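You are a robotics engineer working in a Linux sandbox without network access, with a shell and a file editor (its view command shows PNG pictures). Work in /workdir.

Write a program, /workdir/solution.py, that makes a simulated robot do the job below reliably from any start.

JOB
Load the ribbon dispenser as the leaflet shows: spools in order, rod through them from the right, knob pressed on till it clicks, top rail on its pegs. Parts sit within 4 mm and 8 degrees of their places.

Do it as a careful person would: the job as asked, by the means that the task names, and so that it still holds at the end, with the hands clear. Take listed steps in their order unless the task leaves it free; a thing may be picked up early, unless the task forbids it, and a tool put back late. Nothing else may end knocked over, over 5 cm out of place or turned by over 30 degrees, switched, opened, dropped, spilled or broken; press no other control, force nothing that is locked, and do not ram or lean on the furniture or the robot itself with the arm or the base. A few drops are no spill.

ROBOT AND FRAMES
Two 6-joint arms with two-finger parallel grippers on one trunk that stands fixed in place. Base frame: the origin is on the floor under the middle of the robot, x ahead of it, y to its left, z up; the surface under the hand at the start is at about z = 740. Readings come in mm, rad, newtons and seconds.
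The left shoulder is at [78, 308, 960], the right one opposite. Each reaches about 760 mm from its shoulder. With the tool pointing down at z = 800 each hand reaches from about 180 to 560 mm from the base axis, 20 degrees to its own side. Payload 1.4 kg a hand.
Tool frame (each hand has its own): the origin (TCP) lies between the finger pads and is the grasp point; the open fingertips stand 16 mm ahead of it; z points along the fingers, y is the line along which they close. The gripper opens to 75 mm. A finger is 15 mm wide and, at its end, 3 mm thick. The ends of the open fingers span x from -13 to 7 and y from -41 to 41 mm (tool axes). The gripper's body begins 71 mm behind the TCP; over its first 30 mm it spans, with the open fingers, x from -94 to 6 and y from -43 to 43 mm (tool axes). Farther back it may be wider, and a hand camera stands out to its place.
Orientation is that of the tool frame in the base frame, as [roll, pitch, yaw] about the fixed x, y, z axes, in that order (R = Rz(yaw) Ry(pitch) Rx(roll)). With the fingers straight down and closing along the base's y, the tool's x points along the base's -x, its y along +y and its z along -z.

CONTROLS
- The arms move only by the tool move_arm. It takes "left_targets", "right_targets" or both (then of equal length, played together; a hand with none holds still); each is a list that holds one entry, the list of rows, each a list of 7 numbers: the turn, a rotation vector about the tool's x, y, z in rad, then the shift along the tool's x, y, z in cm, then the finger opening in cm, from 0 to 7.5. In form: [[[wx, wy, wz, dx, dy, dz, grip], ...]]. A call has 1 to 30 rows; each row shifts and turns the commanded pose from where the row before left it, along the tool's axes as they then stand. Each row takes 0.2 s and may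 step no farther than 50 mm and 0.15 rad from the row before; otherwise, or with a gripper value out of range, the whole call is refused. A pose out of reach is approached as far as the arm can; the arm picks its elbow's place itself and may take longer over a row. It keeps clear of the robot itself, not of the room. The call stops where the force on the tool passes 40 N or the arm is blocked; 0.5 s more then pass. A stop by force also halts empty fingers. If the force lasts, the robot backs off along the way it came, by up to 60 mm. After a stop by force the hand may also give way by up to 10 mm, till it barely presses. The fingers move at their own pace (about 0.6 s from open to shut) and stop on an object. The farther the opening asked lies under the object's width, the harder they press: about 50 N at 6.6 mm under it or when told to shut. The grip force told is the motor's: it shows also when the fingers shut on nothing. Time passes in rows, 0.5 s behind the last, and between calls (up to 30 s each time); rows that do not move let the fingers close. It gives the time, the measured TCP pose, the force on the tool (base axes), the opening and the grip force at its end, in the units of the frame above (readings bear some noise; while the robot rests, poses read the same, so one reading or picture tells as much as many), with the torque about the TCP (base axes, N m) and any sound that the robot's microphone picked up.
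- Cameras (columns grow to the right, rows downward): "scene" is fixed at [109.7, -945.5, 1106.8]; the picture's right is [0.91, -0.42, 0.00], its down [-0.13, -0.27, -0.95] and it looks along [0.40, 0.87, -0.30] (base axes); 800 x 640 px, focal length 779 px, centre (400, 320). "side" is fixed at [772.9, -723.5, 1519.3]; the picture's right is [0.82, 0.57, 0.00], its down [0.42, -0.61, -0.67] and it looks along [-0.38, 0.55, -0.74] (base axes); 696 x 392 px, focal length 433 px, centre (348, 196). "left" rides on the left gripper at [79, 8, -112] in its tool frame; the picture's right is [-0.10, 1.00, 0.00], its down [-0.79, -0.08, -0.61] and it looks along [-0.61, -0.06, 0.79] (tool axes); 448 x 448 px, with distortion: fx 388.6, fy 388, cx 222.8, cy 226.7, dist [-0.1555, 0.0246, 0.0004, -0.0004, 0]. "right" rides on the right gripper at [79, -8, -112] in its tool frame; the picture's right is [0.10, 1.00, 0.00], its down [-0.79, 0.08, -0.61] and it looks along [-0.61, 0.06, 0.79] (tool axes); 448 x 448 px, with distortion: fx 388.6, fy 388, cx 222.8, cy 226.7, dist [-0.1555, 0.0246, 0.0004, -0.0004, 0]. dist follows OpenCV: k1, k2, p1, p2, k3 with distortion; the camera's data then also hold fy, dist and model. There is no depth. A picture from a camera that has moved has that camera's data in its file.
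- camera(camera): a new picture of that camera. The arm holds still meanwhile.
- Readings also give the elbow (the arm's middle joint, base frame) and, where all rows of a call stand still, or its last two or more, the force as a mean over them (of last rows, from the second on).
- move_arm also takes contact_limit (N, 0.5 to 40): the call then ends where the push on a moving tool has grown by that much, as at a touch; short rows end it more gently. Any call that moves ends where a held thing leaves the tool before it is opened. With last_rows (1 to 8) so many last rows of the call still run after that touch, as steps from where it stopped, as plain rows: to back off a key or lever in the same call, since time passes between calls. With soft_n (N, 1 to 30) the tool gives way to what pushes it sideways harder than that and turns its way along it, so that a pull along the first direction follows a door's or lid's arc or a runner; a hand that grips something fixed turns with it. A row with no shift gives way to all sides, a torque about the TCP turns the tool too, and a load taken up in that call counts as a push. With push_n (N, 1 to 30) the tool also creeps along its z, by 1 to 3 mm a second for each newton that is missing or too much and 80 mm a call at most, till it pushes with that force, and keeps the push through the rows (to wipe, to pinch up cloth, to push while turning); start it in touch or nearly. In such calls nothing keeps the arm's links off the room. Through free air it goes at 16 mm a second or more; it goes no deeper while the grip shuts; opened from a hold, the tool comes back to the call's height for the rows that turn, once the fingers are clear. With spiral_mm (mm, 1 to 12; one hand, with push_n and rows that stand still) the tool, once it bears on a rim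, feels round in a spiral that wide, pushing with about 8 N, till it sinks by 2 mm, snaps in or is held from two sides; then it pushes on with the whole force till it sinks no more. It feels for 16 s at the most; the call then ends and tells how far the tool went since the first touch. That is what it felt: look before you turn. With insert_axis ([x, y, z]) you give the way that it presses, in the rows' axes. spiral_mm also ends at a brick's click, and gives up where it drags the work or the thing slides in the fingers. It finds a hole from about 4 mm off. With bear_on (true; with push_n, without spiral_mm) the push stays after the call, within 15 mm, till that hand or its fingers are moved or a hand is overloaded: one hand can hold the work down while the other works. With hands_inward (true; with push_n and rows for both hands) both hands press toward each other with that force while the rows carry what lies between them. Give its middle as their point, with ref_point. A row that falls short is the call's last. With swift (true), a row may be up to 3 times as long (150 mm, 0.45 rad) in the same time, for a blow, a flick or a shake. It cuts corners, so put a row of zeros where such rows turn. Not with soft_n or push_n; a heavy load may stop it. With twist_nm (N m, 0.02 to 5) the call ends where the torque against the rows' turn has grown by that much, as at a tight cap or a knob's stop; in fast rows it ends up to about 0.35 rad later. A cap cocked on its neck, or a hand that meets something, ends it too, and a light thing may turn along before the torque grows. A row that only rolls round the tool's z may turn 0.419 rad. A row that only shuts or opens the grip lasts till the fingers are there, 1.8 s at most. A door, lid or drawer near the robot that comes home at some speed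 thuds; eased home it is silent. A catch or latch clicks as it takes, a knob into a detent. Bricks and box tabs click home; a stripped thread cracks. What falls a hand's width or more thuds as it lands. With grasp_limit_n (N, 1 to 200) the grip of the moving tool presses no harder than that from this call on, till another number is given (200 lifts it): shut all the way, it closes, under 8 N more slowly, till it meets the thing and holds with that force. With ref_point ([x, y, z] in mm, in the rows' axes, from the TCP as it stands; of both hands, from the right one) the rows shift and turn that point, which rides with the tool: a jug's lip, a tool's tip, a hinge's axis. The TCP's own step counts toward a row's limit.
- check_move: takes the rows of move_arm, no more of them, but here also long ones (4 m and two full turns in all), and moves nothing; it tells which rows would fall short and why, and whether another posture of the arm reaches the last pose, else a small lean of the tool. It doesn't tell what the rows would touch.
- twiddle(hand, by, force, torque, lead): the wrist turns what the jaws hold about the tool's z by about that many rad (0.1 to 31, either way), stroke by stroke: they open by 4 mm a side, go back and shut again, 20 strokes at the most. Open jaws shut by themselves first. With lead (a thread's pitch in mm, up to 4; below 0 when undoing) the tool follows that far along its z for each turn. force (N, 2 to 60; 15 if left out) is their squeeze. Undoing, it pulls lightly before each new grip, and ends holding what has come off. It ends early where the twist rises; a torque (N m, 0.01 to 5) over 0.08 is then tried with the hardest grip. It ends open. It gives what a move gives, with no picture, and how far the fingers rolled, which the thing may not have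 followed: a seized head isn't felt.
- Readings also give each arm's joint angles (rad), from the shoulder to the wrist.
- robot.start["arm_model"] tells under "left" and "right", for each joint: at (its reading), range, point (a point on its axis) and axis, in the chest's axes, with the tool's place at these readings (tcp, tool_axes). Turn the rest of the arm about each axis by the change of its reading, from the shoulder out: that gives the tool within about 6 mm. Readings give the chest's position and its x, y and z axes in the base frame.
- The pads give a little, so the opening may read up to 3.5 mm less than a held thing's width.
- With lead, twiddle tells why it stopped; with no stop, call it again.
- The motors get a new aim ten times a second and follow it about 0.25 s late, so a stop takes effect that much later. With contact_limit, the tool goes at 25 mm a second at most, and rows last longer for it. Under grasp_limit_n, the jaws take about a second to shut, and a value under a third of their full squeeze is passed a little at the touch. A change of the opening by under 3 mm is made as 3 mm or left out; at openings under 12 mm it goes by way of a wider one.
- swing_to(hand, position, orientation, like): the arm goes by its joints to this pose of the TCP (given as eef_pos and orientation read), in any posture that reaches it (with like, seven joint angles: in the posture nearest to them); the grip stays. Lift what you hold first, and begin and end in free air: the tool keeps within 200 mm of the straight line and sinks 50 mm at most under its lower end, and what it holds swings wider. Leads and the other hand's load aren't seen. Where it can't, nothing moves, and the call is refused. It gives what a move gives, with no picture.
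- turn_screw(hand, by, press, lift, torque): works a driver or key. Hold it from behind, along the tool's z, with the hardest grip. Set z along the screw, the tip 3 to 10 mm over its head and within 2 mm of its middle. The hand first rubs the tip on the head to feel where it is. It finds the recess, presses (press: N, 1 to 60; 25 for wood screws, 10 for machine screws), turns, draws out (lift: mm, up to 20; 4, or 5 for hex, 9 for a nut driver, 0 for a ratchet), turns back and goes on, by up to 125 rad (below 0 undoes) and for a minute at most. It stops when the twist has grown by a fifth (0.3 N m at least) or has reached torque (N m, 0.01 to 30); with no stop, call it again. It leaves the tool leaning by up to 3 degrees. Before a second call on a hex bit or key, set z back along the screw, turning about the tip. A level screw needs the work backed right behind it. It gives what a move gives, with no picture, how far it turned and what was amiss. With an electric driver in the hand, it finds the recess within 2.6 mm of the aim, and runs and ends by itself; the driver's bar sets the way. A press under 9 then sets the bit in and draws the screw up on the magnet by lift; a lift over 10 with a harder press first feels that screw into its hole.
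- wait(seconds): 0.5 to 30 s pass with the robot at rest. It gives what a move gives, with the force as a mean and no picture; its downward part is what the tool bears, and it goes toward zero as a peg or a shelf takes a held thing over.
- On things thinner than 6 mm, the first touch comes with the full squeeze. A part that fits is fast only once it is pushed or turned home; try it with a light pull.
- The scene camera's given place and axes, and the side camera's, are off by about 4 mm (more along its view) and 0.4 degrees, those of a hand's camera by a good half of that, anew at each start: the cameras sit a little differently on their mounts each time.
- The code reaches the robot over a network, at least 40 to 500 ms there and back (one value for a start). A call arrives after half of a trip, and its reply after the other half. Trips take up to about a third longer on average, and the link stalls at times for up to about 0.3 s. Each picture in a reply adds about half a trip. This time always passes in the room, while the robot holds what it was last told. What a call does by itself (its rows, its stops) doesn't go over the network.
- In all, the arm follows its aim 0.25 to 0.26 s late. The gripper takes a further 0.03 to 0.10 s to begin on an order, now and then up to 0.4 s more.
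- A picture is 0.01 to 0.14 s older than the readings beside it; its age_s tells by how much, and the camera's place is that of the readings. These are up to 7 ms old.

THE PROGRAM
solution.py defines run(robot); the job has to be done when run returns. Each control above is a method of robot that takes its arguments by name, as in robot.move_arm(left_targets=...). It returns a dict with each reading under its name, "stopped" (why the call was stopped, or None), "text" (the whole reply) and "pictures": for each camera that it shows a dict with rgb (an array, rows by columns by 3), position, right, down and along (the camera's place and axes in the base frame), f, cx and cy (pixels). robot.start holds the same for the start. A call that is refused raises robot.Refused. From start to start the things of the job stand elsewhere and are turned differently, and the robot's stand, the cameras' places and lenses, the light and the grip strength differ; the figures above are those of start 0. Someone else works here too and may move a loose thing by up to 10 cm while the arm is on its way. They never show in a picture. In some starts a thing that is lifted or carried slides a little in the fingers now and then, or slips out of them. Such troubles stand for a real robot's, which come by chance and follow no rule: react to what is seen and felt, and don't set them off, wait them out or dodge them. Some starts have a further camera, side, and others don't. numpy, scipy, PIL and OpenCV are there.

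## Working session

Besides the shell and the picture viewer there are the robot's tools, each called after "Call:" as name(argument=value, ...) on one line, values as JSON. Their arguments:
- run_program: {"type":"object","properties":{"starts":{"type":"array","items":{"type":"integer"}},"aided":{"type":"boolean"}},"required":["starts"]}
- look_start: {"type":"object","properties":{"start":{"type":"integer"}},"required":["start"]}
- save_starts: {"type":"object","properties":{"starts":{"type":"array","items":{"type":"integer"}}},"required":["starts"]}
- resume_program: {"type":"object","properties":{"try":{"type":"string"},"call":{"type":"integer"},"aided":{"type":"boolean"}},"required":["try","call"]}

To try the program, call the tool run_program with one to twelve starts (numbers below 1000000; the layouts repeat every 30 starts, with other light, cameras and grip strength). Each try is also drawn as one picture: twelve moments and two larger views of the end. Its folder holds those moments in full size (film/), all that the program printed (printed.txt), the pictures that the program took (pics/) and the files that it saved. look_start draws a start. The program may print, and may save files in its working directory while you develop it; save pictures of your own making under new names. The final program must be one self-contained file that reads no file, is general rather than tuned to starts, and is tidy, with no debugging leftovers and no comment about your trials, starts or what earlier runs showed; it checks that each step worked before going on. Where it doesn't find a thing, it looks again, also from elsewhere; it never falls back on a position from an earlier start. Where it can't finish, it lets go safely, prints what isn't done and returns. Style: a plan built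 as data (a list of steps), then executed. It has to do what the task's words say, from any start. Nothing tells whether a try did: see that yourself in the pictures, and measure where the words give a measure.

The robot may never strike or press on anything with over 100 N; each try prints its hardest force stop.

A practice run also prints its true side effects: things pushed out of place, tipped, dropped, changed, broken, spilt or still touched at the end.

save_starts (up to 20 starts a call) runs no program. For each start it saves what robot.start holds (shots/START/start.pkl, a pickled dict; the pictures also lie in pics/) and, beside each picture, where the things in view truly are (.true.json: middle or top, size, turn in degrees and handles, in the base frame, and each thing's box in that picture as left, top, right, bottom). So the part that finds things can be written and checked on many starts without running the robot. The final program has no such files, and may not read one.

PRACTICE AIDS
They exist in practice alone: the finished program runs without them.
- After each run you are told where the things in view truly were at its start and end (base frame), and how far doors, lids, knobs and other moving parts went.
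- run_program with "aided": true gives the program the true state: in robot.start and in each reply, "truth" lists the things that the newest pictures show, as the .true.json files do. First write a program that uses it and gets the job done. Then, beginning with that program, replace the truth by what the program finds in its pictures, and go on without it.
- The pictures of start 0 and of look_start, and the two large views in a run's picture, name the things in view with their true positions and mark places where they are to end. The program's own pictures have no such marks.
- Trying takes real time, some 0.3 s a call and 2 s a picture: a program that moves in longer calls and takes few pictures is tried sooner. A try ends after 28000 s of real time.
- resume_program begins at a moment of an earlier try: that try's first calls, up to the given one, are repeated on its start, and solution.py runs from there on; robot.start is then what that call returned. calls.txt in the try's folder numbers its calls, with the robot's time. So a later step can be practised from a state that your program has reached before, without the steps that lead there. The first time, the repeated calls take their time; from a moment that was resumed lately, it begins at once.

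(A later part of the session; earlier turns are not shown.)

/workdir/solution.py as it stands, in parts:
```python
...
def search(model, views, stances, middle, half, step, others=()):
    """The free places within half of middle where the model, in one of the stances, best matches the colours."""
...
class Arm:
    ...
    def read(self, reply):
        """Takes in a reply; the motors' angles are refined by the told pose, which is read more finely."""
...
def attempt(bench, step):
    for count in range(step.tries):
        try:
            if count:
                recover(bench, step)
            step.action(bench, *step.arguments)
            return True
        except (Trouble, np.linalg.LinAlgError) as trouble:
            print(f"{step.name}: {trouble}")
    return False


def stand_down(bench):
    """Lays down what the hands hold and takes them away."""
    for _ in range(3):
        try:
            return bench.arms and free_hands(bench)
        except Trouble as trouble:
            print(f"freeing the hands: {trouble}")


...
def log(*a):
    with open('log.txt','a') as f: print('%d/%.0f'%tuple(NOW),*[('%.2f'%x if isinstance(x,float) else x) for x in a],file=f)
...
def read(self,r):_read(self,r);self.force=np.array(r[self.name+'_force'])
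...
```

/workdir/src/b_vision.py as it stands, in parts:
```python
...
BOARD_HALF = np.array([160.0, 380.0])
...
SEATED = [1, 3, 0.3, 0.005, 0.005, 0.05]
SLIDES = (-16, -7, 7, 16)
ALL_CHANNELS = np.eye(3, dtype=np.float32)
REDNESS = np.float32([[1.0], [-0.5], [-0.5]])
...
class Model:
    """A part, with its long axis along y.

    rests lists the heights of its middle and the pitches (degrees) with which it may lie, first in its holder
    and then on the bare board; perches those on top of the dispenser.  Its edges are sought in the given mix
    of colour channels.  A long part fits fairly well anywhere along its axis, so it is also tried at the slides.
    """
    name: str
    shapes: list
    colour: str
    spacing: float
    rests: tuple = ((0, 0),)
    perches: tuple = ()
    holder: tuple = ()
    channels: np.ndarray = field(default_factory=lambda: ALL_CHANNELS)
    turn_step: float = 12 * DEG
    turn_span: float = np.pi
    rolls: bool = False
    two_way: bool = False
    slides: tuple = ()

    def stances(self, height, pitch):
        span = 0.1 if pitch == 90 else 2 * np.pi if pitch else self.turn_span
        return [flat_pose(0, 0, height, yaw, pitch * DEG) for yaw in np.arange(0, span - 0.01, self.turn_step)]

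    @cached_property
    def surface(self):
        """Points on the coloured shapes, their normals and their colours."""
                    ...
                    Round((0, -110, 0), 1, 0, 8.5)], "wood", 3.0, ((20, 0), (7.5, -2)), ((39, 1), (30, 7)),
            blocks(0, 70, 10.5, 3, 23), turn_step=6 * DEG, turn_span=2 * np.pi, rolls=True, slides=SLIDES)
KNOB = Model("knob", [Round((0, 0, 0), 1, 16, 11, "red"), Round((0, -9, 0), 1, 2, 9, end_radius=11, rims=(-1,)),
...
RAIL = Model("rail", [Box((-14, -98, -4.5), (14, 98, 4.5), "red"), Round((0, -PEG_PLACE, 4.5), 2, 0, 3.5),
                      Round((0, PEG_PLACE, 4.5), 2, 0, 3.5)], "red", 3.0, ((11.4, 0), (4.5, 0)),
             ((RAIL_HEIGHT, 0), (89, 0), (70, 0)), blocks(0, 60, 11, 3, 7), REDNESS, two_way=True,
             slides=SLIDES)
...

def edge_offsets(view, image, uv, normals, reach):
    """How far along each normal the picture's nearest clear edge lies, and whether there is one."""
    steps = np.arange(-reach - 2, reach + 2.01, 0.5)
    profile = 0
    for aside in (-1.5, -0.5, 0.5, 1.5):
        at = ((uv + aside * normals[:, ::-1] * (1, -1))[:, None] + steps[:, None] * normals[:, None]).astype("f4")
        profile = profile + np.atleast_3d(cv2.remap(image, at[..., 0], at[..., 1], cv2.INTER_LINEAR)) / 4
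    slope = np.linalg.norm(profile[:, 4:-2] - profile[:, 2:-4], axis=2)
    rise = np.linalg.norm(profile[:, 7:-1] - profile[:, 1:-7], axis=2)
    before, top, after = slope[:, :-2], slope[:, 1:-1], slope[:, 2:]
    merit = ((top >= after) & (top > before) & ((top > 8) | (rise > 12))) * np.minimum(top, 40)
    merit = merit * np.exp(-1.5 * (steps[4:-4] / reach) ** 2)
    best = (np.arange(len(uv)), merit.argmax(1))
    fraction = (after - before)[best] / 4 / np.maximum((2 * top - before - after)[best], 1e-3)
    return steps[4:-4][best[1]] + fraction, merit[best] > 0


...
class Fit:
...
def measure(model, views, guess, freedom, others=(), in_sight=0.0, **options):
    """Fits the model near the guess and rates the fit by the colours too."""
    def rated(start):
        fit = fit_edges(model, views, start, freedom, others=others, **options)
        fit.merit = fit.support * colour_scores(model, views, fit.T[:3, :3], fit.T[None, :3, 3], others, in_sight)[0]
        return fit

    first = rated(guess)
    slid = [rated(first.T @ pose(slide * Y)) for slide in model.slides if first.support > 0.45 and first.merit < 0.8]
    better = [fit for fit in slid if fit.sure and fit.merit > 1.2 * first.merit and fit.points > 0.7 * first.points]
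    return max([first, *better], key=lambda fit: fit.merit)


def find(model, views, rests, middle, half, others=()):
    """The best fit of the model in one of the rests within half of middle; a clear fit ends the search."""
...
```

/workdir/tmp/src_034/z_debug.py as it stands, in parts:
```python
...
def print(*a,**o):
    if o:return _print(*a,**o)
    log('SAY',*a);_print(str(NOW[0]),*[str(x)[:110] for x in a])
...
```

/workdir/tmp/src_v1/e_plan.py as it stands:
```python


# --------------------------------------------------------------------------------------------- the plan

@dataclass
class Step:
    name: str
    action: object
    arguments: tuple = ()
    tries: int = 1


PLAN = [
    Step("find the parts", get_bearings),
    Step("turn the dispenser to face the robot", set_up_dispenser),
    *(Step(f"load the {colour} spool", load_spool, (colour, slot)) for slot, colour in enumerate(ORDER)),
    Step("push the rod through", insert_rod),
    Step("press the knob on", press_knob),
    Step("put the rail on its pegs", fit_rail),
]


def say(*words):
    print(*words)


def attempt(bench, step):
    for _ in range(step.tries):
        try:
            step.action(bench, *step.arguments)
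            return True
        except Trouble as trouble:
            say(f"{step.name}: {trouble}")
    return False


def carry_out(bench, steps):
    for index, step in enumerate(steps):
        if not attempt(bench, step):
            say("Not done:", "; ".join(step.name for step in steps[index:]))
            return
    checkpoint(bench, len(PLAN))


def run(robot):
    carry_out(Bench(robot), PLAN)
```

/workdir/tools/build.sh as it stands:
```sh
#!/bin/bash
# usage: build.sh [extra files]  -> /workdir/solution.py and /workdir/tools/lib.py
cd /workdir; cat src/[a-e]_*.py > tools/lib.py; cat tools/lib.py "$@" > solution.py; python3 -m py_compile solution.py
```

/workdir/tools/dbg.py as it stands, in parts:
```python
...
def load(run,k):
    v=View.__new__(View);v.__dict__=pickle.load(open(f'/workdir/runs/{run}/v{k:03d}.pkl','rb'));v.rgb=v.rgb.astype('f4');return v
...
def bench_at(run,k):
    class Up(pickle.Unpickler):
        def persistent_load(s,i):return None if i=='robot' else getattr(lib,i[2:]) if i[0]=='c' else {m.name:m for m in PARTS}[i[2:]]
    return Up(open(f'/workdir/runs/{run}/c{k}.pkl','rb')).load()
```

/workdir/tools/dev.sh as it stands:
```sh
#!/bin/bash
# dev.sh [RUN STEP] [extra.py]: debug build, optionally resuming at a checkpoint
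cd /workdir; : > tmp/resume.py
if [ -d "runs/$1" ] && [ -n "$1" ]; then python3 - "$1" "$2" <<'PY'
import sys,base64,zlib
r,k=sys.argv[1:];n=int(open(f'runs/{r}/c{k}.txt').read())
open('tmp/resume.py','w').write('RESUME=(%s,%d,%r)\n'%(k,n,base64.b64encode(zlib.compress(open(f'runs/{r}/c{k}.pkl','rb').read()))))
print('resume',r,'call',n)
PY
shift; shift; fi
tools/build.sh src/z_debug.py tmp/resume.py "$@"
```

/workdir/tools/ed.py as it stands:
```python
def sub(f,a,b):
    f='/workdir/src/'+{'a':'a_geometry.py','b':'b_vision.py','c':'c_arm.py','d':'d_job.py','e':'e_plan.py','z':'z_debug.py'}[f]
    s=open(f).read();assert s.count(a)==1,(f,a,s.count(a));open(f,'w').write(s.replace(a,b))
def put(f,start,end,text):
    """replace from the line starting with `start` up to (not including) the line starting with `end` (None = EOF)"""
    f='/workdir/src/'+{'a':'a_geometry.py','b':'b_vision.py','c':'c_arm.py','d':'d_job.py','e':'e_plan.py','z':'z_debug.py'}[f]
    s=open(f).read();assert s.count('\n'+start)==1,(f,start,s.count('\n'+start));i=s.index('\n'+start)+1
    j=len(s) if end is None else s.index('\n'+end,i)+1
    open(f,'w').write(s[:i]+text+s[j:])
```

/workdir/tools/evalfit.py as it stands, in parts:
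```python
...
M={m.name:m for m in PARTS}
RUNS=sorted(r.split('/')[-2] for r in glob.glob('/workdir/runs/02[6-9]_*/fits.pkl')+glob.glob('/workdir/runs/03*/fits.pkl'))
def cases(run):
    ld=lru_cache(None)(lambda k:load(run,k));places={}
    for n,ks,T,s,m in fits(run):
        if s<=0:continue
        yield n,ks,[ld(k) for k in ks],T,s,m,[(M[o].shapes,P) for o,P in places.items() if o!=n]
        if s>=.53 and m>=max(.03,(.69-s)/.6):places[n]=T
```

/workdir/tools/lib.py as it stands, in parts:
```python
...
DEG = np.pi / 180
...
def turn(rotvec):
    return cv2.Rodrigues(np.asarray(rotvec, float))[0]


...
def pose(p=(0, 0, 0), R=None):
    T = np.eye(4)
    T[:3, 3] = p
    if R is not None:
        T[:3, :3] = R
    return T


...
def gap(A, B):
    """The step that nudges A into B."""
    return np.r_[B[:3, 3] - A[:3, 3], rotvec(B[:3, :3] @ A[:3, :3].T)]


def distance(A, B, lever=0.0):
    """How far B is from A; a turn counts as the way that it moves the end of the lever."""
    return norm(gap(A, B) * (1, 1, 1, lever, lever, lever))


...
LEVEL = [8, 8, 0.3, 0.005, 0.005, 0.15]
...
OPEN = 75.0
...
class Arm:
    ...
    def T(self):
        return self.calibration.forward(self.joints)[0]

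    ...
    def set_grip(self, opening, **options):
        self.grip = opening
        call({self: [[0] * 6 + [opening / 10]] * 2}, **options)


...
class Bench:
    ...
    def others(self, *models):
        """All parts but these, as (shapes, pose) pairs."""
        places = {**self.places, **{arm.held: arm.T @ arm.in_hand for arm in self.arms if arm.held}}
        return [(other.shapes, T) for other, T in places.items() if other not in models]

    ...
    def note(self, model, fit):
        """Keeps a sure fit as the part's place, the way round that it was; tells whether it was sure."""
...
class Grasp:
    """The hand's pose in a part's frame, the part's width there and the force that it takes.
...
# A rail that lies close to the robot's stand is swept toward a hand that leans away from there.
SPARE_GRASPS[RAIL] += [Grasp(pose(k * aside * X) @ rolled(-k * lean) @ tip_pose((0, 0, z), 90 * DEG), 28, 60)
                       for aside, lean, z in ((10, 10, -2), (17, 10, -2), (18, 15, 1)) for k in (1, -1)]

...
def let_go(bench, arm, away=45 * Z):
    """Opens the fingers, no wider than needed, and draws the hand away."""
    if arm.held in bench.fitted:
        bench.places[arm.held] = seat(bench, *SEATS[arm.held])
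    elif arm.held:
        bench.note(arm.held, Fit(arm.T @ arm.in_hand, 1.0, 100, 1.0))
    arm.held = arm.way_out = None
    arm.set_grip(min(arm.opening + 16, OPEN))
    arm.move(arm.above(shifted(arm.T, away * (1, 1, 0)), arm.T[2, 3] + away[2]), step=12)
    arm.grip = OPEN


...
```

View /workdir/tmp/a.png

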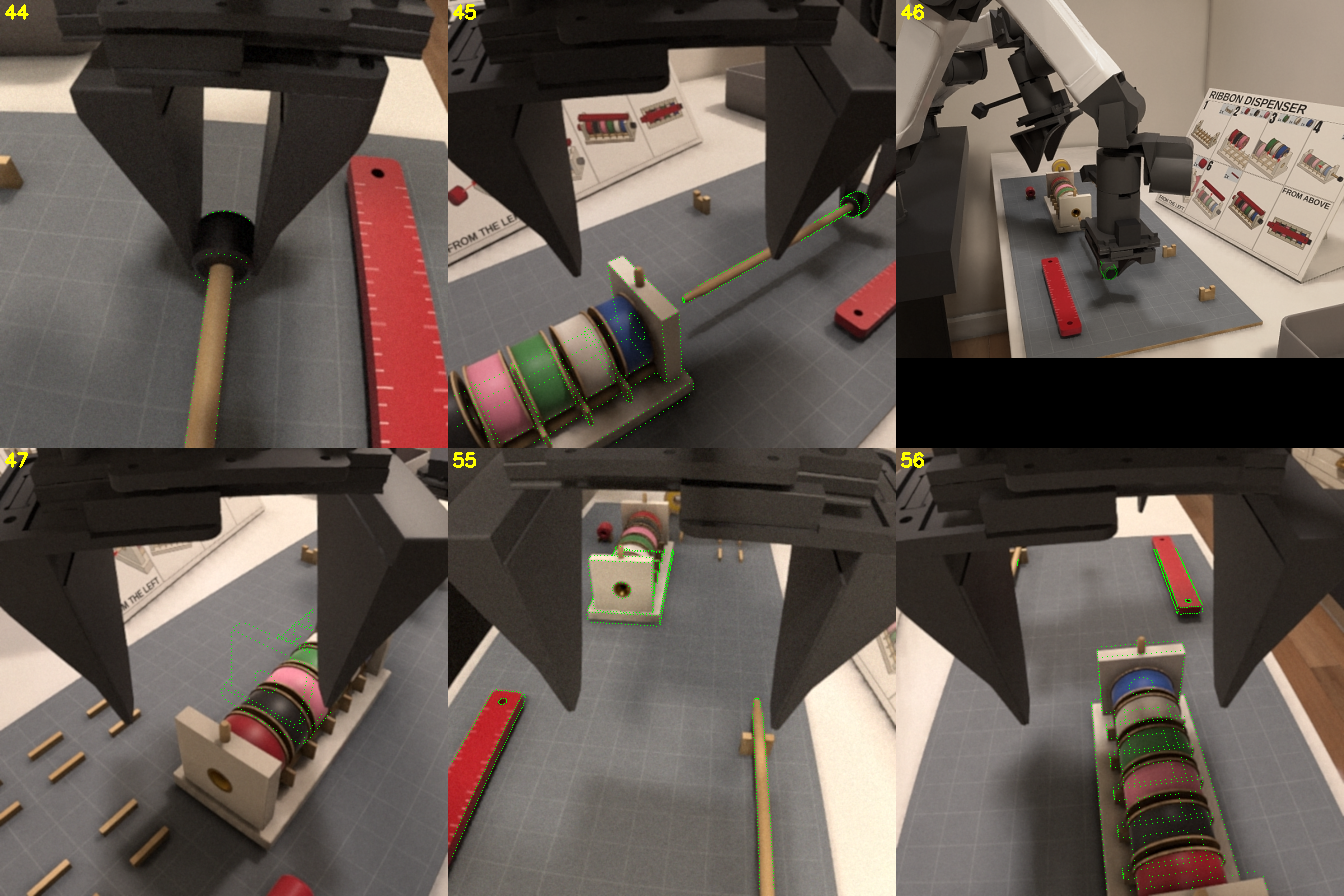

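```bash
cd /workdir/tools; cp -r ../src ../tmp/src_036; cat > /tmp/e1.py <<'E'
from ed import *
sub('d','''for aside, lean, z in ((10, 10, -2), (17, 10, -2), (18, 15, 1)) for k in (1, -1)]''','''for lean, z in ((4, -7), (7, -5), (10, -3), (0, -3), (4, -0.5)) for k in (1, -1)]''')
sub('d','''Grasp(pose(k * aside * X) @''','''Grasp(pose(k * 19 * X) @''')
sub('d','''    arm.set_grip(min(arm.opening + 16, OPEN))
''','''    if arm.opening > 3:
        arm.set_grip(min(arm.opening + 16, OPEN))
''')
sub('b','SLIDES = (-16, -7, 7, 16)\n','''SLIDES = tuple(pose(shift * Y) for shift in (-16, -7, 7, 16))
CANTS = tuple(pose(-2.4 * Z, turn(Y * angle * DEG)) for angle in (-23, -16, 16, 23))
''')
sub('b','''of colour channels.  A long part fits fairly well anywhere along its axis, so it is also tried at the slides.
''','''of colour channels.  A long part fits fairly well anywhere along its axis, and a flat one when it lies canted,
    so each fit is also tried with the variants.
''')
sub('b','    slides: tuple = ()','    variants: tuple = ()')
sub('b','rolls=True, slides=SLIDES)','rolls=True, variants=SLIDES)')
sub('b','             slides=SLIDES)','             variants=SLIDES + CANTS)')
sub('b','''    slid = [rated(first.T @ pose(slide * Y)) for slide in model.slides if first.support > 0.45 and first.merit < 0.8]
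    better = [fit for fit in slid if fit.sure''','''    more = [rated(first.T @ variant) for variant in model.variants if first.support > 0.3 and first.merit < 0.8]
    better = [fit for fit in more if fit.sure''')
E
PYTHONPATH=.:$PYTHONPATH python3 /tmp/e1.py; ./build.sh; cat > /tmp/v7.py <<'E'
from dbg import *
run='036_start2033';b=bench_at(run,14)
def roll(T):return round(float(np.arcsin(T[2,0])/DEG),1)
for ks in (range(73,82),range(73,91),range(91,100)):
    vs=[load(run,k) for k in ks];t=time.time()
    f=find(RAIL,vs,RAIL.rests,np.zeros(2),BOARD_HALF+30,b.others(RAIL));print(f.T[:3,3],roll(f.T),f.support,f.merit,f.sure,time.time()-t)
    g=b.measure(RAIL,vs,f.T);print('  ',g.T[:3,3],roll(g.T),g.support,g.merit,g.sure);b.note(RAIL,g)
    for v in vs:
        g=b.measure(RAIL,[v])
        if g.points>60:print('      ',v.k,g.T[:3,3],roll(g.T),round(g.support,2),round(g.merit,2),g.sure,g.points)
E
PYTHONPATH=.:$PYTHONPATH python3 /tmp/v7.py
```

```text
[-115.16 -239.89    9.52] 23.0 0.8742774566473989 0.6579422287934965 True 5.37163519859314
   [-115.14 -239.94    9.67] 23.2 0.8757225433526011 0.6578696566921522 TrueTraceback (most recent call last):
  File "/tmp/v7.py", line 10, in <module>
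    if g.points>60:print('      ',v.k,g.T[:3,3],roll(g.T),round(g.support,2),round(g.merit,2),g.sure,g.points)
                                  ^^^
AttributeError: 'View' object has no attribute 'k'
```

```bash
cd /workdir/tools; sed -i 's/v\.k,/v.tag,/' /tmp/v7.py; PYTHONPATH=.:$PYTHONPATH python3 /tmp/v7.py; cat evalfit.py | head -30; cat fake_drop.py
```

```text
[-115.16 -239.89    9.52] 23.0 0.8742774566473989 0.6579422287934965 True 5.22773003578186
   [-115.14 -239.94    9.67] 23.2 0.8757225433526011 0.6578696566921522 True
       right [-114.62 -239.23   10.29] -4.7 0.84 0.75 True 132
       right [-112.28 -240.91    9.45] -1.8 0.26 0.15 False 112
       left [-112.9  -238.71    8.98] 1.3 0.57 0.52 True 161
       scene [-114.53 -238.43    8.27] 23.4 0.71 0.4 True 254
[-115.19 -239.86    9.56] -12.3 0.49560853199498117 0.34894906045590124 False 39.260380268096924
   [-115.19 -239.91    9.63] -12.7 0.49591964846202136 0.3536694657780768 False
       right [-114.62 -239.23   10.29] -4.7 0.84 0.75 True 132
       right [-112.28 -240.91    9.45] -1.8 0.26 0.15 False 112
       left [-112.9  -238.71    8.98] 1.3 0.57 0.52 True 161
       scene [-114.53 -238.43    8.27] 23.4 0.71 0.4 True 254
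       right [-114.08 -240.33    6.8 ] 22.2 0.66 0.51 True 240
       right [-114.67 -242.6    14.16] 2.3 0.84 0.63 True 205
       left [-114.72 -239.16    9.62] -2.9 0.84 0.79 True 145
       right [-115.49 -238.71    7.14] 21.1 0.97 0.58 True 70
       scene [-114.57 -238.55    8.37] 22.9 0.71 0.39 True 254
[-115.16 -239.86    9.51] 23.1 0.8757225433526011 0.671357762798794 True 7.932803392410278
   [-115.14 -239.92    9.67] 23.2 0.8753623188405797 0.6553982934958327 True
       right [-114.68 -238.49   10.2 ] -4.8 0.84 0.76 True 132
       right [-112.44 -240.5     9.37] -1.2 0.23 0.15 False 115
       left [-117.32 -238.69    7.26] -23.3 0.68 0.54 True 164
       scene [-114.56 -238.4     8.36] 23.5 0.72 0.4 True 254
"""re-rates logged fits with the present lib and a variant; usage: import, call table(variant)"""
import lib
from dbg import *
from functools import lru_cache
M={m.name:m for m in PARTS}
RUNS=sorted(r.split('/')[-2] for r in glob.glob('/workdir/runs/02[6-9]_*/fits.pkl')+glob.glob('/workdir/runs/03*/fits.pkl'))
def cases(run):
    ld=lru_cache(None)(lambda k:load(run,k));places={}
    for n,ks,T,s,m in fits(run):
        if s<=0:continue
        yield n,ks,[ld(k) for k in ks],T,s,m,[(M[o].shapes,P) for o,P in places.items() if o!=n]
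        if s>=.53 and m>=max(.03,(.69-s)/.6):places[n]=T
import fake,lib
from fake import *
rng=np.random.default_rng(int(sys.argv[1]))
for it in range(int(sys.argv[2])):
    n=int(rng.integers(30));m=[SPOOLS[ORDER[rng.integers(6)]],SPOOLS[ORDER[rng.integers(6)]],ROD,KNOB,RAIL][it%5]
    F=Fake(n);h,p=m.rests[1+rng.integers(len(m.rests)-1)]
    if p==90:p*=rng.choice([-1,1])
    things=[(o.shapes,W) for o,W in F.world.items() if o is not m and o is not DISPENSER]+[(o.holder,flat_pose(*W[:2,3],0)) for o,W in F.world.items()]
    b=Bench(F);fake.R=F;fake.bearings(b);b.places=dict(F.world);b.homes=dict(F.world)
    things+=[(DISPENSER.shapes,F.world[DISPENSER] if workable(b,F.world[DISPENSER]) else work_place(b))];tree=cKDTree(points_on(things))
    while True:
        T=flat_pose(*(F.world[m][:2,3]+rng.normal(size=2)*55),h,rng.uniform(-np.pi,np.pi)*(1 if m.rolls and m is not ROD else .3),p*DEG);P=apply(T,points_on([(m.shapes,np.eye(4))]))
        if tree.query(P)[0].min()>4 and (abs(T[:2,3])<BOARD_HALF).all():break
    print(m.name,T[:3,3].round(),'yaw %.0f pitch %d'%(yaw_of(T)/DEG,p),end=' :: ');lib.say=lambda *a:print('|',*[x[-60:] for x in a],end=' ') if 'left the tool' not in a[0] else 0
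    trial(n,(m,T))
```

```bash
cd /workdir/tools; cat > /tmp/v8.py <<'E'
import lib
from evalfit import *
runs=[r for r in RUNS if r[:3] in sys.argv[1].split(',')]
n=0
for run in runs:
    for name,ks,vs,T,s,m,others in cases(run):
        if name in('rail','rod') and len(ks)<=3 and m<0.8 and s>0.3:
            n+=1;mod=M[name]
            fr=[3,0.5,3,0.02,0.06,0.02] if T[2,3]>25 else LEVEL
            a=measure(replace(mod,variants=()),vs,T,fr,others);b=measure(mod,vs,T,fr,others)
            if distance(a.T,b.T,20)>1:print(run,name,ks,'z %.0f'%T[2,3],(gap(a.T,b.T)*U).round(1),'%.2f %.2f -> %.2f %.2f'%(a.support,a.merit,b.support,b.merit),flush=True)
print(n)
E
(PYTHONPATH=.:$PYTHONPATH timeout 550 python3 /tmp/v8.py 033,036 > /tmp/f1.txt 2>&1 & PYTHONPATH=.:$PYTHONPATH timeout 550 python3 /tmp/v8.py 035,031 > /tmp/f2.txt 2>&1; wait); cat /tmp/f1.txt /tmp/f2.txt; python3 fake.py 23 2 14
```

```text
033_start203 rail [61] z 6 [-0.  -6.6 -0.  -0.  -0.  -0. ] 0.85 0.77 -> 0.99 0.94
033_start203 rail [62] z 5 [-0.1 -9.2  0.1 -0.   0.   0. ] 0.79 0.70 -> 1.00 0.95
036_start2033 rail [71] z 11 [-1.4 -1.6 -2.3  0.6 16.   0.1] 0.73 0.56 -> 0.91 0.68
175
146
23 t 574 cpu 21 fitted 9 D [ 35. -45.] 0 near 49 push the rod 
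2 t 520 cpu 10 fitted 9 D [ 5. 15.] 0 near 49 push the rod {('find the parts', 'right', 'BODY'): -9}
14 t 524 cpu 12 fitted 9 D [-10. -30.] 0 near 49 push the rod 
```

```bash
cd /workdir/tools; cat > /tmp/e1.py <<'E'
from ed import *
sub('b','''A long part fits fairly well anywhere along its axis, and a flat one when it lies canted,
    so each fit is also tried with the variants.
''','''A long part fits fairly well anywhere along its axis, so it is also tried at the slides;
    one that doesn't fit as lying level is tried at the cants, as lying half off its holder.
''')
sub('b','    variants: tuple = ()','    slides: tuple = ()\n    cants: tuple = ()')
sub('b','rolls=True, variants=SLIDES)','rolls=True, slides=SLIDES)')
sub('b','             variants=SLIDES + CANTS)','             slides=SLIDES, cants=CANTS)')
sub('b','''    more = [rated(first.T @ variant) for variant in model.variants if first.support > 0.3 and first.merit < 0.8]
''','''    variants = model.slides * (first.support > 0.45 and first.merit < 0.8)
    if first.support > 0.25 and not first.sure and guess[2, 3] < model.rests[0][0] + 2:
        variants += model.cants
    more = [rated(first.T @ variant) for variant in variants]
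''')
sub('b','''model.slides * (first.support > 0.45 and first.merit < 0.8)''','''model.slides if first.support > 0.45 and first.merit < 0.8 else ()''')
sub('b','(-23, -16, 16, 23)','(-34, -23, -16, 16, 23, 34)')
E
PYTHONPATH=.:$PYTHONPATH python3 /tmp/e1.py; ./build.sh; PYTHONPATH=.:$PYTHONPATH python3 /tmp/v7.py | grep -v "^      "; cd ..; tools/dev.sh 036_start2033 14
```

```text
[-115.16 -239.89    9.52] 23.0 0.8742774566473989 0.6579422287934965 True 4.654192924499512
   [-115.14 -239.94    9.67] 23.2 0.8757225433526011 0.6578696566921522 True
[-115.15 -239.85    9.5 ] 23.0 0.8335411471321695 0.604881913577837 True 12.98868203163147
   [-115.15 -239.92    9.66] 23.0 0.8369768894440974 0.6097263860558276 True
[-115.16 -239.86    9.51] 23.1 0.8757225433526011 0.671357762798794 True 7.603310585021973
   [-115.14 -239.92    9.67] 23.2 0.8753623188405797 0.6553982934958327 True
resume 036_start2033 call 282
```

Call:
resume_program(try="036_start2033", call=282)

```text
start 2033: the program ran to its end; ended at 969 s after 55 calls; force stops 0; side effects: none; picture: runs/037_start2033/film.png
truly, at the start (base frame, mm): ribbon dispenser middle [350.0, -146.0, 789.0], turned -85.0 degrees; red satin spool middle [404.0, 231.0, 774.0], turned 82.0 degrees; black satin spool middle [315.0, 174.0, 774.0], turned 73.0 degrees; pink satin spool middle [405.0, 119.0, 774.0], turned 66.0 degrees; green satin spool middle [403.0, 287.0, 774.0], turned 90.0 degrees; white satin spool middle [314.0, 230.0, 774.0], turned 81.0 degrees; blue satin spool middle [405.0, 175.0, 774.0], turned 74.0 degrees; spool rod middle [425.0, -288.0, 766.0], turned -179.0 degrees; red top rail middle [215.0, -290.0, 757.0], turned -89.0 degrees; red end knob middle [215.0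, 150.0, 763.0], turned -90.0 degrees; grey project board middle [312.0, -49.0, 753.0], turned -89.0 degrees; yellow satin spool middle [313.0, 286.0, 774.0], turned 90.0 degrees; ribbon dispenser leaflet middle [616.0, -27.0, 873.0], turned -92.0 degrees
truly, at the end (base frame, mm): ribbon dispenser middle [350.0, -81.0, 789.0], turned -89.0 degrees; red satin spool middle [349.0, -12.0, 786.0], turned 1.0 degrees; black satin spool middle [350.0, -40.0, 786.0], turned 1.0 degrees; pink satin spool middle [350.0, -66.0, 786.0], turned 1.0 degrees; green satin spool middle [350.0, -94.0, 786.0], turned -179.0 degrees; white satin spool middle [350.0, -120.0, 786.0], turned 1.0 degrees; blue satin spool middle [350.0, -148.0, 786.0], turned 1.0 degrees; spool rod middle [350.0, -82.0, 786.0], turned -179.0 degrees; red top rail middle [350.0, -80.0, 824.0], turned -89.0 degrees; red end knob middle [349.0, 26.0, 786.0], turned 1.0 degrees; yellow satin spool middle [313.0, 286.0, 774.0], turned 1.0 degrees; grey basket middle [560.0, -650.0, 780.0], turned -180.0 degrees; red t-shirt middle [570.0, -653.0, 776.0], its own corners (two of the hem, then the upper outer ends) [[565.0, -574.0, 745.0], [573.0, -646.0, 745.0], [471.0, -702.0, 745.0], [646.0, -598.0, 745.0]], the middle of its top edge [547.0, -737.0, 749.0], 20% lying open; grey project board middle [312.0, -49.0, 753.0], turned -89.0 degrees
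```

```bash
cd /workdir; cut -c1-140 runs/037_start2033/log.txt | head -50; cat runs/037_start2033/moves.txt | head -20; for r in runs/036_start*; do echo -n "$r settle-iters>3: "; awk '{print}' $r/ease.txt | grep -c "strength': 2.8"; done; grep -h "SAY" runs/036_start*/log.txt | cut -c1-120 | grep -v "left the tool"
```

```text
282/0 STEP 14 put the rail on its pegs real 915
283/833  > lay_ready right rail
287/848  look 0 right True [ 0.6  0.5 -0.2  0.3 -0.2 -0. ] creep 0.0 at [ -75. -238.   86.] grip 74.70
287/848   fit rail [ 0.1 -0.1  0.1  0.   0.1 -0. ] sup 0.76 merit 0.71 n 180
287/848  > grip right rail
291/861  look 1 right True [ 0.6  0.1 -0.   0.  -0.   0. ] creep 0.2 at [ -80. -239.   23.] grip 74.70
291/861   fit rail [-0.   0.1  0.2 -0.   0.1  0.1] sup 0.95 merit 0.86 n 185
292/863  > put_down right
299/880  look 2 right True [ 0.1 -0.1  0.  -0.  -0.  -0.1] creep 0.2 at [ -26. -225.   83.] grip 75.00
299/880   fit rail [-0.6 -0.4 -4.4 -0.3 -1.4  0.3] sup 1.00 merit 0.95 n 182
302/884  look 3 right True [ 0.  -0.  -0.1 -0.  -0.1  0. ] creep 0.1 at [ -27. -225.   83.] grip 75.00
302/884   fit rail [-0.2  0.8  0.1 -0.   0.   0. ] sup 1.00 merit 0.95 n 130
302/884  > grip right rail
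306/897  look 4 right True [-0.4  0.7  0.1 -0.   0.   0.2] creep 0.2 at [ -27. -224.   17.] grip 56.10
306/897   fit rail [-0.   0.1  0.1 -0.   0.  -0. ] sup 1.00 merit 0.92 n 126
310/906  look 5 right True [-0.2 -0.1 -0.4  0.1  0.1 -0. ] creep 0.1 at [ 37. -31. 120.] grip 27.00
311/906  scene 6
311/906   fit rail [-0.1  0.5 -0.4 -0.   0.1 -0. ] sup 0.78 merit 0.62 n 340
311/906   fit dispenser [-0.2  0.6 -0.1  0.  -0.   0.2] sup 0.99 merit 0.58 n 82
311/906   fit dispenser [-0.2  0.6 -0.1  0.  -0.   0.2] sup 0.99 merit 0.58 n 82
314/913  look 7 right True [-0.4  0.6  0.2 -0.1 -0.   0.1] creep 0.0 at [ 38. -30. 110.] grip 27.00
315/913  scene 8
315/913   fit rail [-0.1  0.1  0.1 -0.  -0.1  0. ] sup 0.82 merit 0.65 n 340
315/913   fit dispenser [-0.   0.1 -0.1  0.  -0.  -0. ] sup 0.99 merit 0.35 n 89
315/913   fit dispenser [-0.   0.1 -0.1  0.  -0.  -0. ] sup 0.99 merit 0.35 n 89
321/932  look 9 right True [ 0.1  0.2  0.1  0.1 -0.1 -0. ] creep 0.1 at [ 37. -31.  98.] grip 27.00
322/932  scene 10
322/932   fit rail [ 0.2 -0.3  0.1  0.  -0.2 -0. ] sup 0.82 merit 0.62 n 341
322/932   fit dispenser [ 0.  -0.  -0.2 -0.  -0.   0. ] sup 0.98 merit 0.41 n 89
322/932   fit dispenser [ 0.  -0.  -0.2 -0.  -0.   0. ] sup 0.98 merit 0.41 n 89
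322/932   at rail -85.50 [  0.16 -85.44  84.54] [-0.6 -0.4 -1. ]
322/932   at rail 85.50 [-0.04 85.56 84.91] [-0.6 -0.4 -1. ]
327/944  look 11 right True [ 0.2 -0.1  0.1 -0.  -0.   0.1] creep 0.2 at [ 37. -31. 138.] grip 43.20
327/944   fit dispenser [ 0.  -0.1 -0.2 -0.  -0.  -0.1] sup 0.99 merit 0.37 n 130
327/944   fit dispenser [ 0.  -0.1 -0.2 -0.  -0.  -0.1] sup 0.99 merit 0.37 n 130
328/944  scene 12
328/944   fit rail [ 0.2  0.6  0.2 -0.  -0.   0.3] sup 0.98 merit 0.84 n 374
328/944 STEP 15 check the whole real 1043
332/956  look 13 left True [-0.3 -0.2 -0.3 -0.   0.1 -0.1] creep 0.4 at [  7.  69. 160.] grip 75.00
336/965  look 14 right True [-0.1  0.  -0.3  0.   0.1  0. ] creep 0.1 at [   6. -132.  161.] grip 75.00
337/968   fit dispenser [ 0.2 -0.2 -0.  -0.  -0.1 -0. ] sup 0.85 merit 0.64 n 469
337/968   fit dispenser [ 0.2 -0.2 -0.  -0.  -0.1 -0. ] sup 0.85 merit 0.64 n 469
337/968   fit knob [-0.5  1.2 -0.   0.   0.   0.7] sup 0.85 merit 0.72 n 98
337/968   fit rail [ 0.   1.   0.  -0.  -0.   0.3] sup 0.96 merit 0.85 n 313
337/968 END real 1063
283 left 15 [-0.8 -1.  -0.6 -0.   0.1 -0.2] F [-1.3 -0.5 -0.9]
285 right 48 [-0.3  1.3 -0.8  0.   0.1  0.1] F [-0.6 -0.3 -0.1]
288 right 28 [ 1.   0.2  0.5  0.1 -0.2 -0.1] F [-0.2 -0.1  0.4]
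289 right 19 [-0.7  0.4  0.5  0.   0.1 -0.1] F [-1.7 -0.2 -0.3]
293 right 15 [ 0.6  0.1 -0.3 -0.1  0.2  0.1] F [ 0.3 -0.6 -1.3]
294 right 24 [ 0.3  0.6  0.   0.1 -0.2 -0.2] F [ 0.   0.4 -0.5]
296 right 8 [ 2.2  0.6  1.5  0.2 -0.5 -0.1] F [-0.3  0.4  0.3]
297 right 11 [-0.1 -0.5 -0.9  0.1  0.2 -0.1] F [-2.4 -1.5 -0.2]
300 right 9 [-0.4 -0.1 -0.7  0.1  0.1 -0.2] F [-0.7 -2.  -0.8]
303 right 29 [ 0.6  0.4  0.2  0.2 -0.1 -0. ] F [-1.   1.1  0.8]
304 right 19 [ 0.5  0.  -0.1  0.1 -0.2 -0.1] F [ 0.2 -0.1  0.3]
308 right 16 [ 0.1  0.4 -0.4  0.2  0.1  0.1] F [2.3 1.3 0.7]
312 right 19 [ 1.   0.1  0.   0.2  0.1 -0.2] F [ 0.4  1.4 -1. ]
316 right 17 [ 0.6  0.5 -0.5  0.  -0.   0.1] F [-1.9 -2.  -0.3]
317 right 17 [-0.2 -0.1 -0.7  0.1  0.  -0.1] F [ 0.3 -0.4 -1.3]
319 right 32 [-0.4  0.4  0.6 -0.1  0.1  0.2] F [-1.1 -1.3  0.2]
323 right 28 [ 0.5  0.4  2.   0.  -0.1  0. ] F [-0.1 -0.3 -1. ]
325 right 8 [-0.3 -0.6  1.1  0.  -0.2  0.2] F [-1.5 -1.3 -0.5]
329 right 20 [-1.2 -0.4  0.4 -0.1  0.5  0.3] F [-0.2 -0.4 -0.9]
330 left 15 [ 0.8 -0.7 -1.1  0.1 -0.1 -0. ] F [-0.8  1.  -0.7]
runs/036_start2010 settle-iters>3: 59
runs/036_start2012 settle-iters>3: 51
runs/036_start2015 settle-iters>3: 50
runs/036_start2019 settle-iters>3: 48
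runs/036_start2021 settle-iters>3: 43
runs/036_start2023 settle-iters>3: 46
runs/036_start2026 settle-iters>3: 45
runs/036_start2030 settle-iters>3: 39
runs/036_start2033 settle-iters>3: 42
runs/036_start2035 settle-iters>3: 38
runs/036_start2037 settle-iters>3: 60
runs/036_start2039 settle-iters>3: 51
232/692 SAY push the rod through: the dispenser isn't where it was seen
292/862 SAY put the rail on its pegs: the fingers closed to 0 mm on the rail, not to 28
330/945 SAY put the rail on its pegs: the fingers closed to 0 mm on the rail, not to 28
379/1033 SAY put the rail on its pegs: can't find the rail
428/1150 SAY put the rail on its pegs: can't find the rail
477/1268 SAY put the rail on its pegs: can't find the rail
484/1314 SAY Not done: put the rail on its pegs; check the whole
```

```bash
cd /workdir/tools; cat > /tmp/e1.py <<'E'
from ed import *
sub('e','except (Trouble, np.linalg.LinAlgError) as trouble:','except (Trouble, ValueError) as trouble:')
sub('e','        except Trouble as trouble:','        except (Trouble, ValueError) as trouble:')
E
PYTHONPATH=.:$PYTHONPATH python3 /tmp/e1.py; ./build.sh; cd ..; python3 - <<'E'
import ast,re,numpy as np,collections
print(issubclass(np.linalg.LinAlgError,ValueError))
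s=open('solution.py').read();t=ast.parse(s)
names=collections.Counter(re.findall(r'[A-Za-z_]\w*',s))
defs=[n.name for n in ast.walk(t) if isinstance(n,(ast.FunctionDef,ast.ClassDef))]
defs+=[x.id for n in t.body if isinstance(n,ast.Assign) for g in n.targets for x in ast.walk(g) if isinstance(x,ast.Name)]
defs+=[a.asname or a.name for n in t.body if isinstance(n,(ast.Import,ast.ImportFrom)) for a in n.names]
defs+=[n.attr for n in ast.walk(t) if isinstance(n,ast.Attribute) and isinstance(n.ctx,ast.Store)]
print('unused',[d for d in defs if names[d]<2])
for f in ast.walk(t):
    if isinstance(f,ast.FunctionDef):
        st={n.id for n in ast.walk(f) if isinstance(n,ast.Name) and isinstance(n.ctx,ast.Store)}|{a.arg for a in f.args.args}
        ld={n.id for n in ast.walk(f) if isinstance(n,ast.Name) and isinstance(n.ctx,ast.Load)}
        if st-ld-{'_','self'}:print(f.name,st-ld-{'_','self'})
print(len(s.splitlines()),[l for l in s.splitlines() if len(l)>120])
print([l for l in s.splitlines() if re.search(r'\b(log\(|open\(|pickle|debug|trial run|layout|truth|TODO)',l.replace('np.log(',''))])
E
grep -n "#" solution.py | grep -v -- "-----" | cut -c1-150; grep -n "print(" solution.py
```

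```text
True
unused ['run']
edge_offsets {'view'}
edges {'eye'}
edges {'eye'}
blocks {'eye'}
2106 []
["# log(R/G) and log(B/G) against the board's grey, their spreads, and the range of log brightness."]
230:# How far a guess may be off along and about x, y and z: for a part that rests in a known way, for one that
231:# lies anyhow, and for one that sits in the dispenser.
322:# A finger's outline as its hand's camera sees it, from the wedge round the tip to the back of the finger:
323:# tool x, distance outward from the gripping face, tool z.
366:# log(R/G) and log(B/G) against the board's grey, their spreads, and the range of log brightness.
1186:# Where the parts belong in the dispenser: how far to the left of its middle, and how high.
1190:# For each slot: the side (1 is left) to which the spool's foot is tipped, how far from that side it comes down
1191:# above the end plates and below their tops, by how many degrees it is tipped, and how far above its seat it is let go.
1194:# Rounds of looks over the board: the spot for the left hand (the right one mirrors it) and the ways to look.
1356:# A rail that lies close to the robot's stand is swept toward a hand that leans away from there.
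1724:# Sideways and upward shifts, in mm, for further tries at a hole.
1727:# The way of a tipped spool's foot into its slot: how far beside its seat, and how far above.
2084:            print(f"{step.name}: {trouble}")
2094:            print(f"freeing the hands: {trouble}")
2101:            print("Not done:", "; ".join(step.name for step in steps[index:]))
```

```bash
cd /workdir; grep -n "edge_offsets" src/*; sed -i 's/edge_offsets(view, image/edge_offsets(image/' src/b_vision.py; tools/dev.sh; cp tools/lib.py tmp/solution_038_clean.py; (cd tools; python3 fake.py 5)
```

```text
src/b_vision.py:466:def edge_offsets(view, image, uv, normals, reach):
src/b_vision.py:525:                offset, found = edge_offsets(view, image, uv, normals, span)
5 t 532 cpu 11 fitted 9 D [-10.  60.] 0 near 49 push the rod 
```

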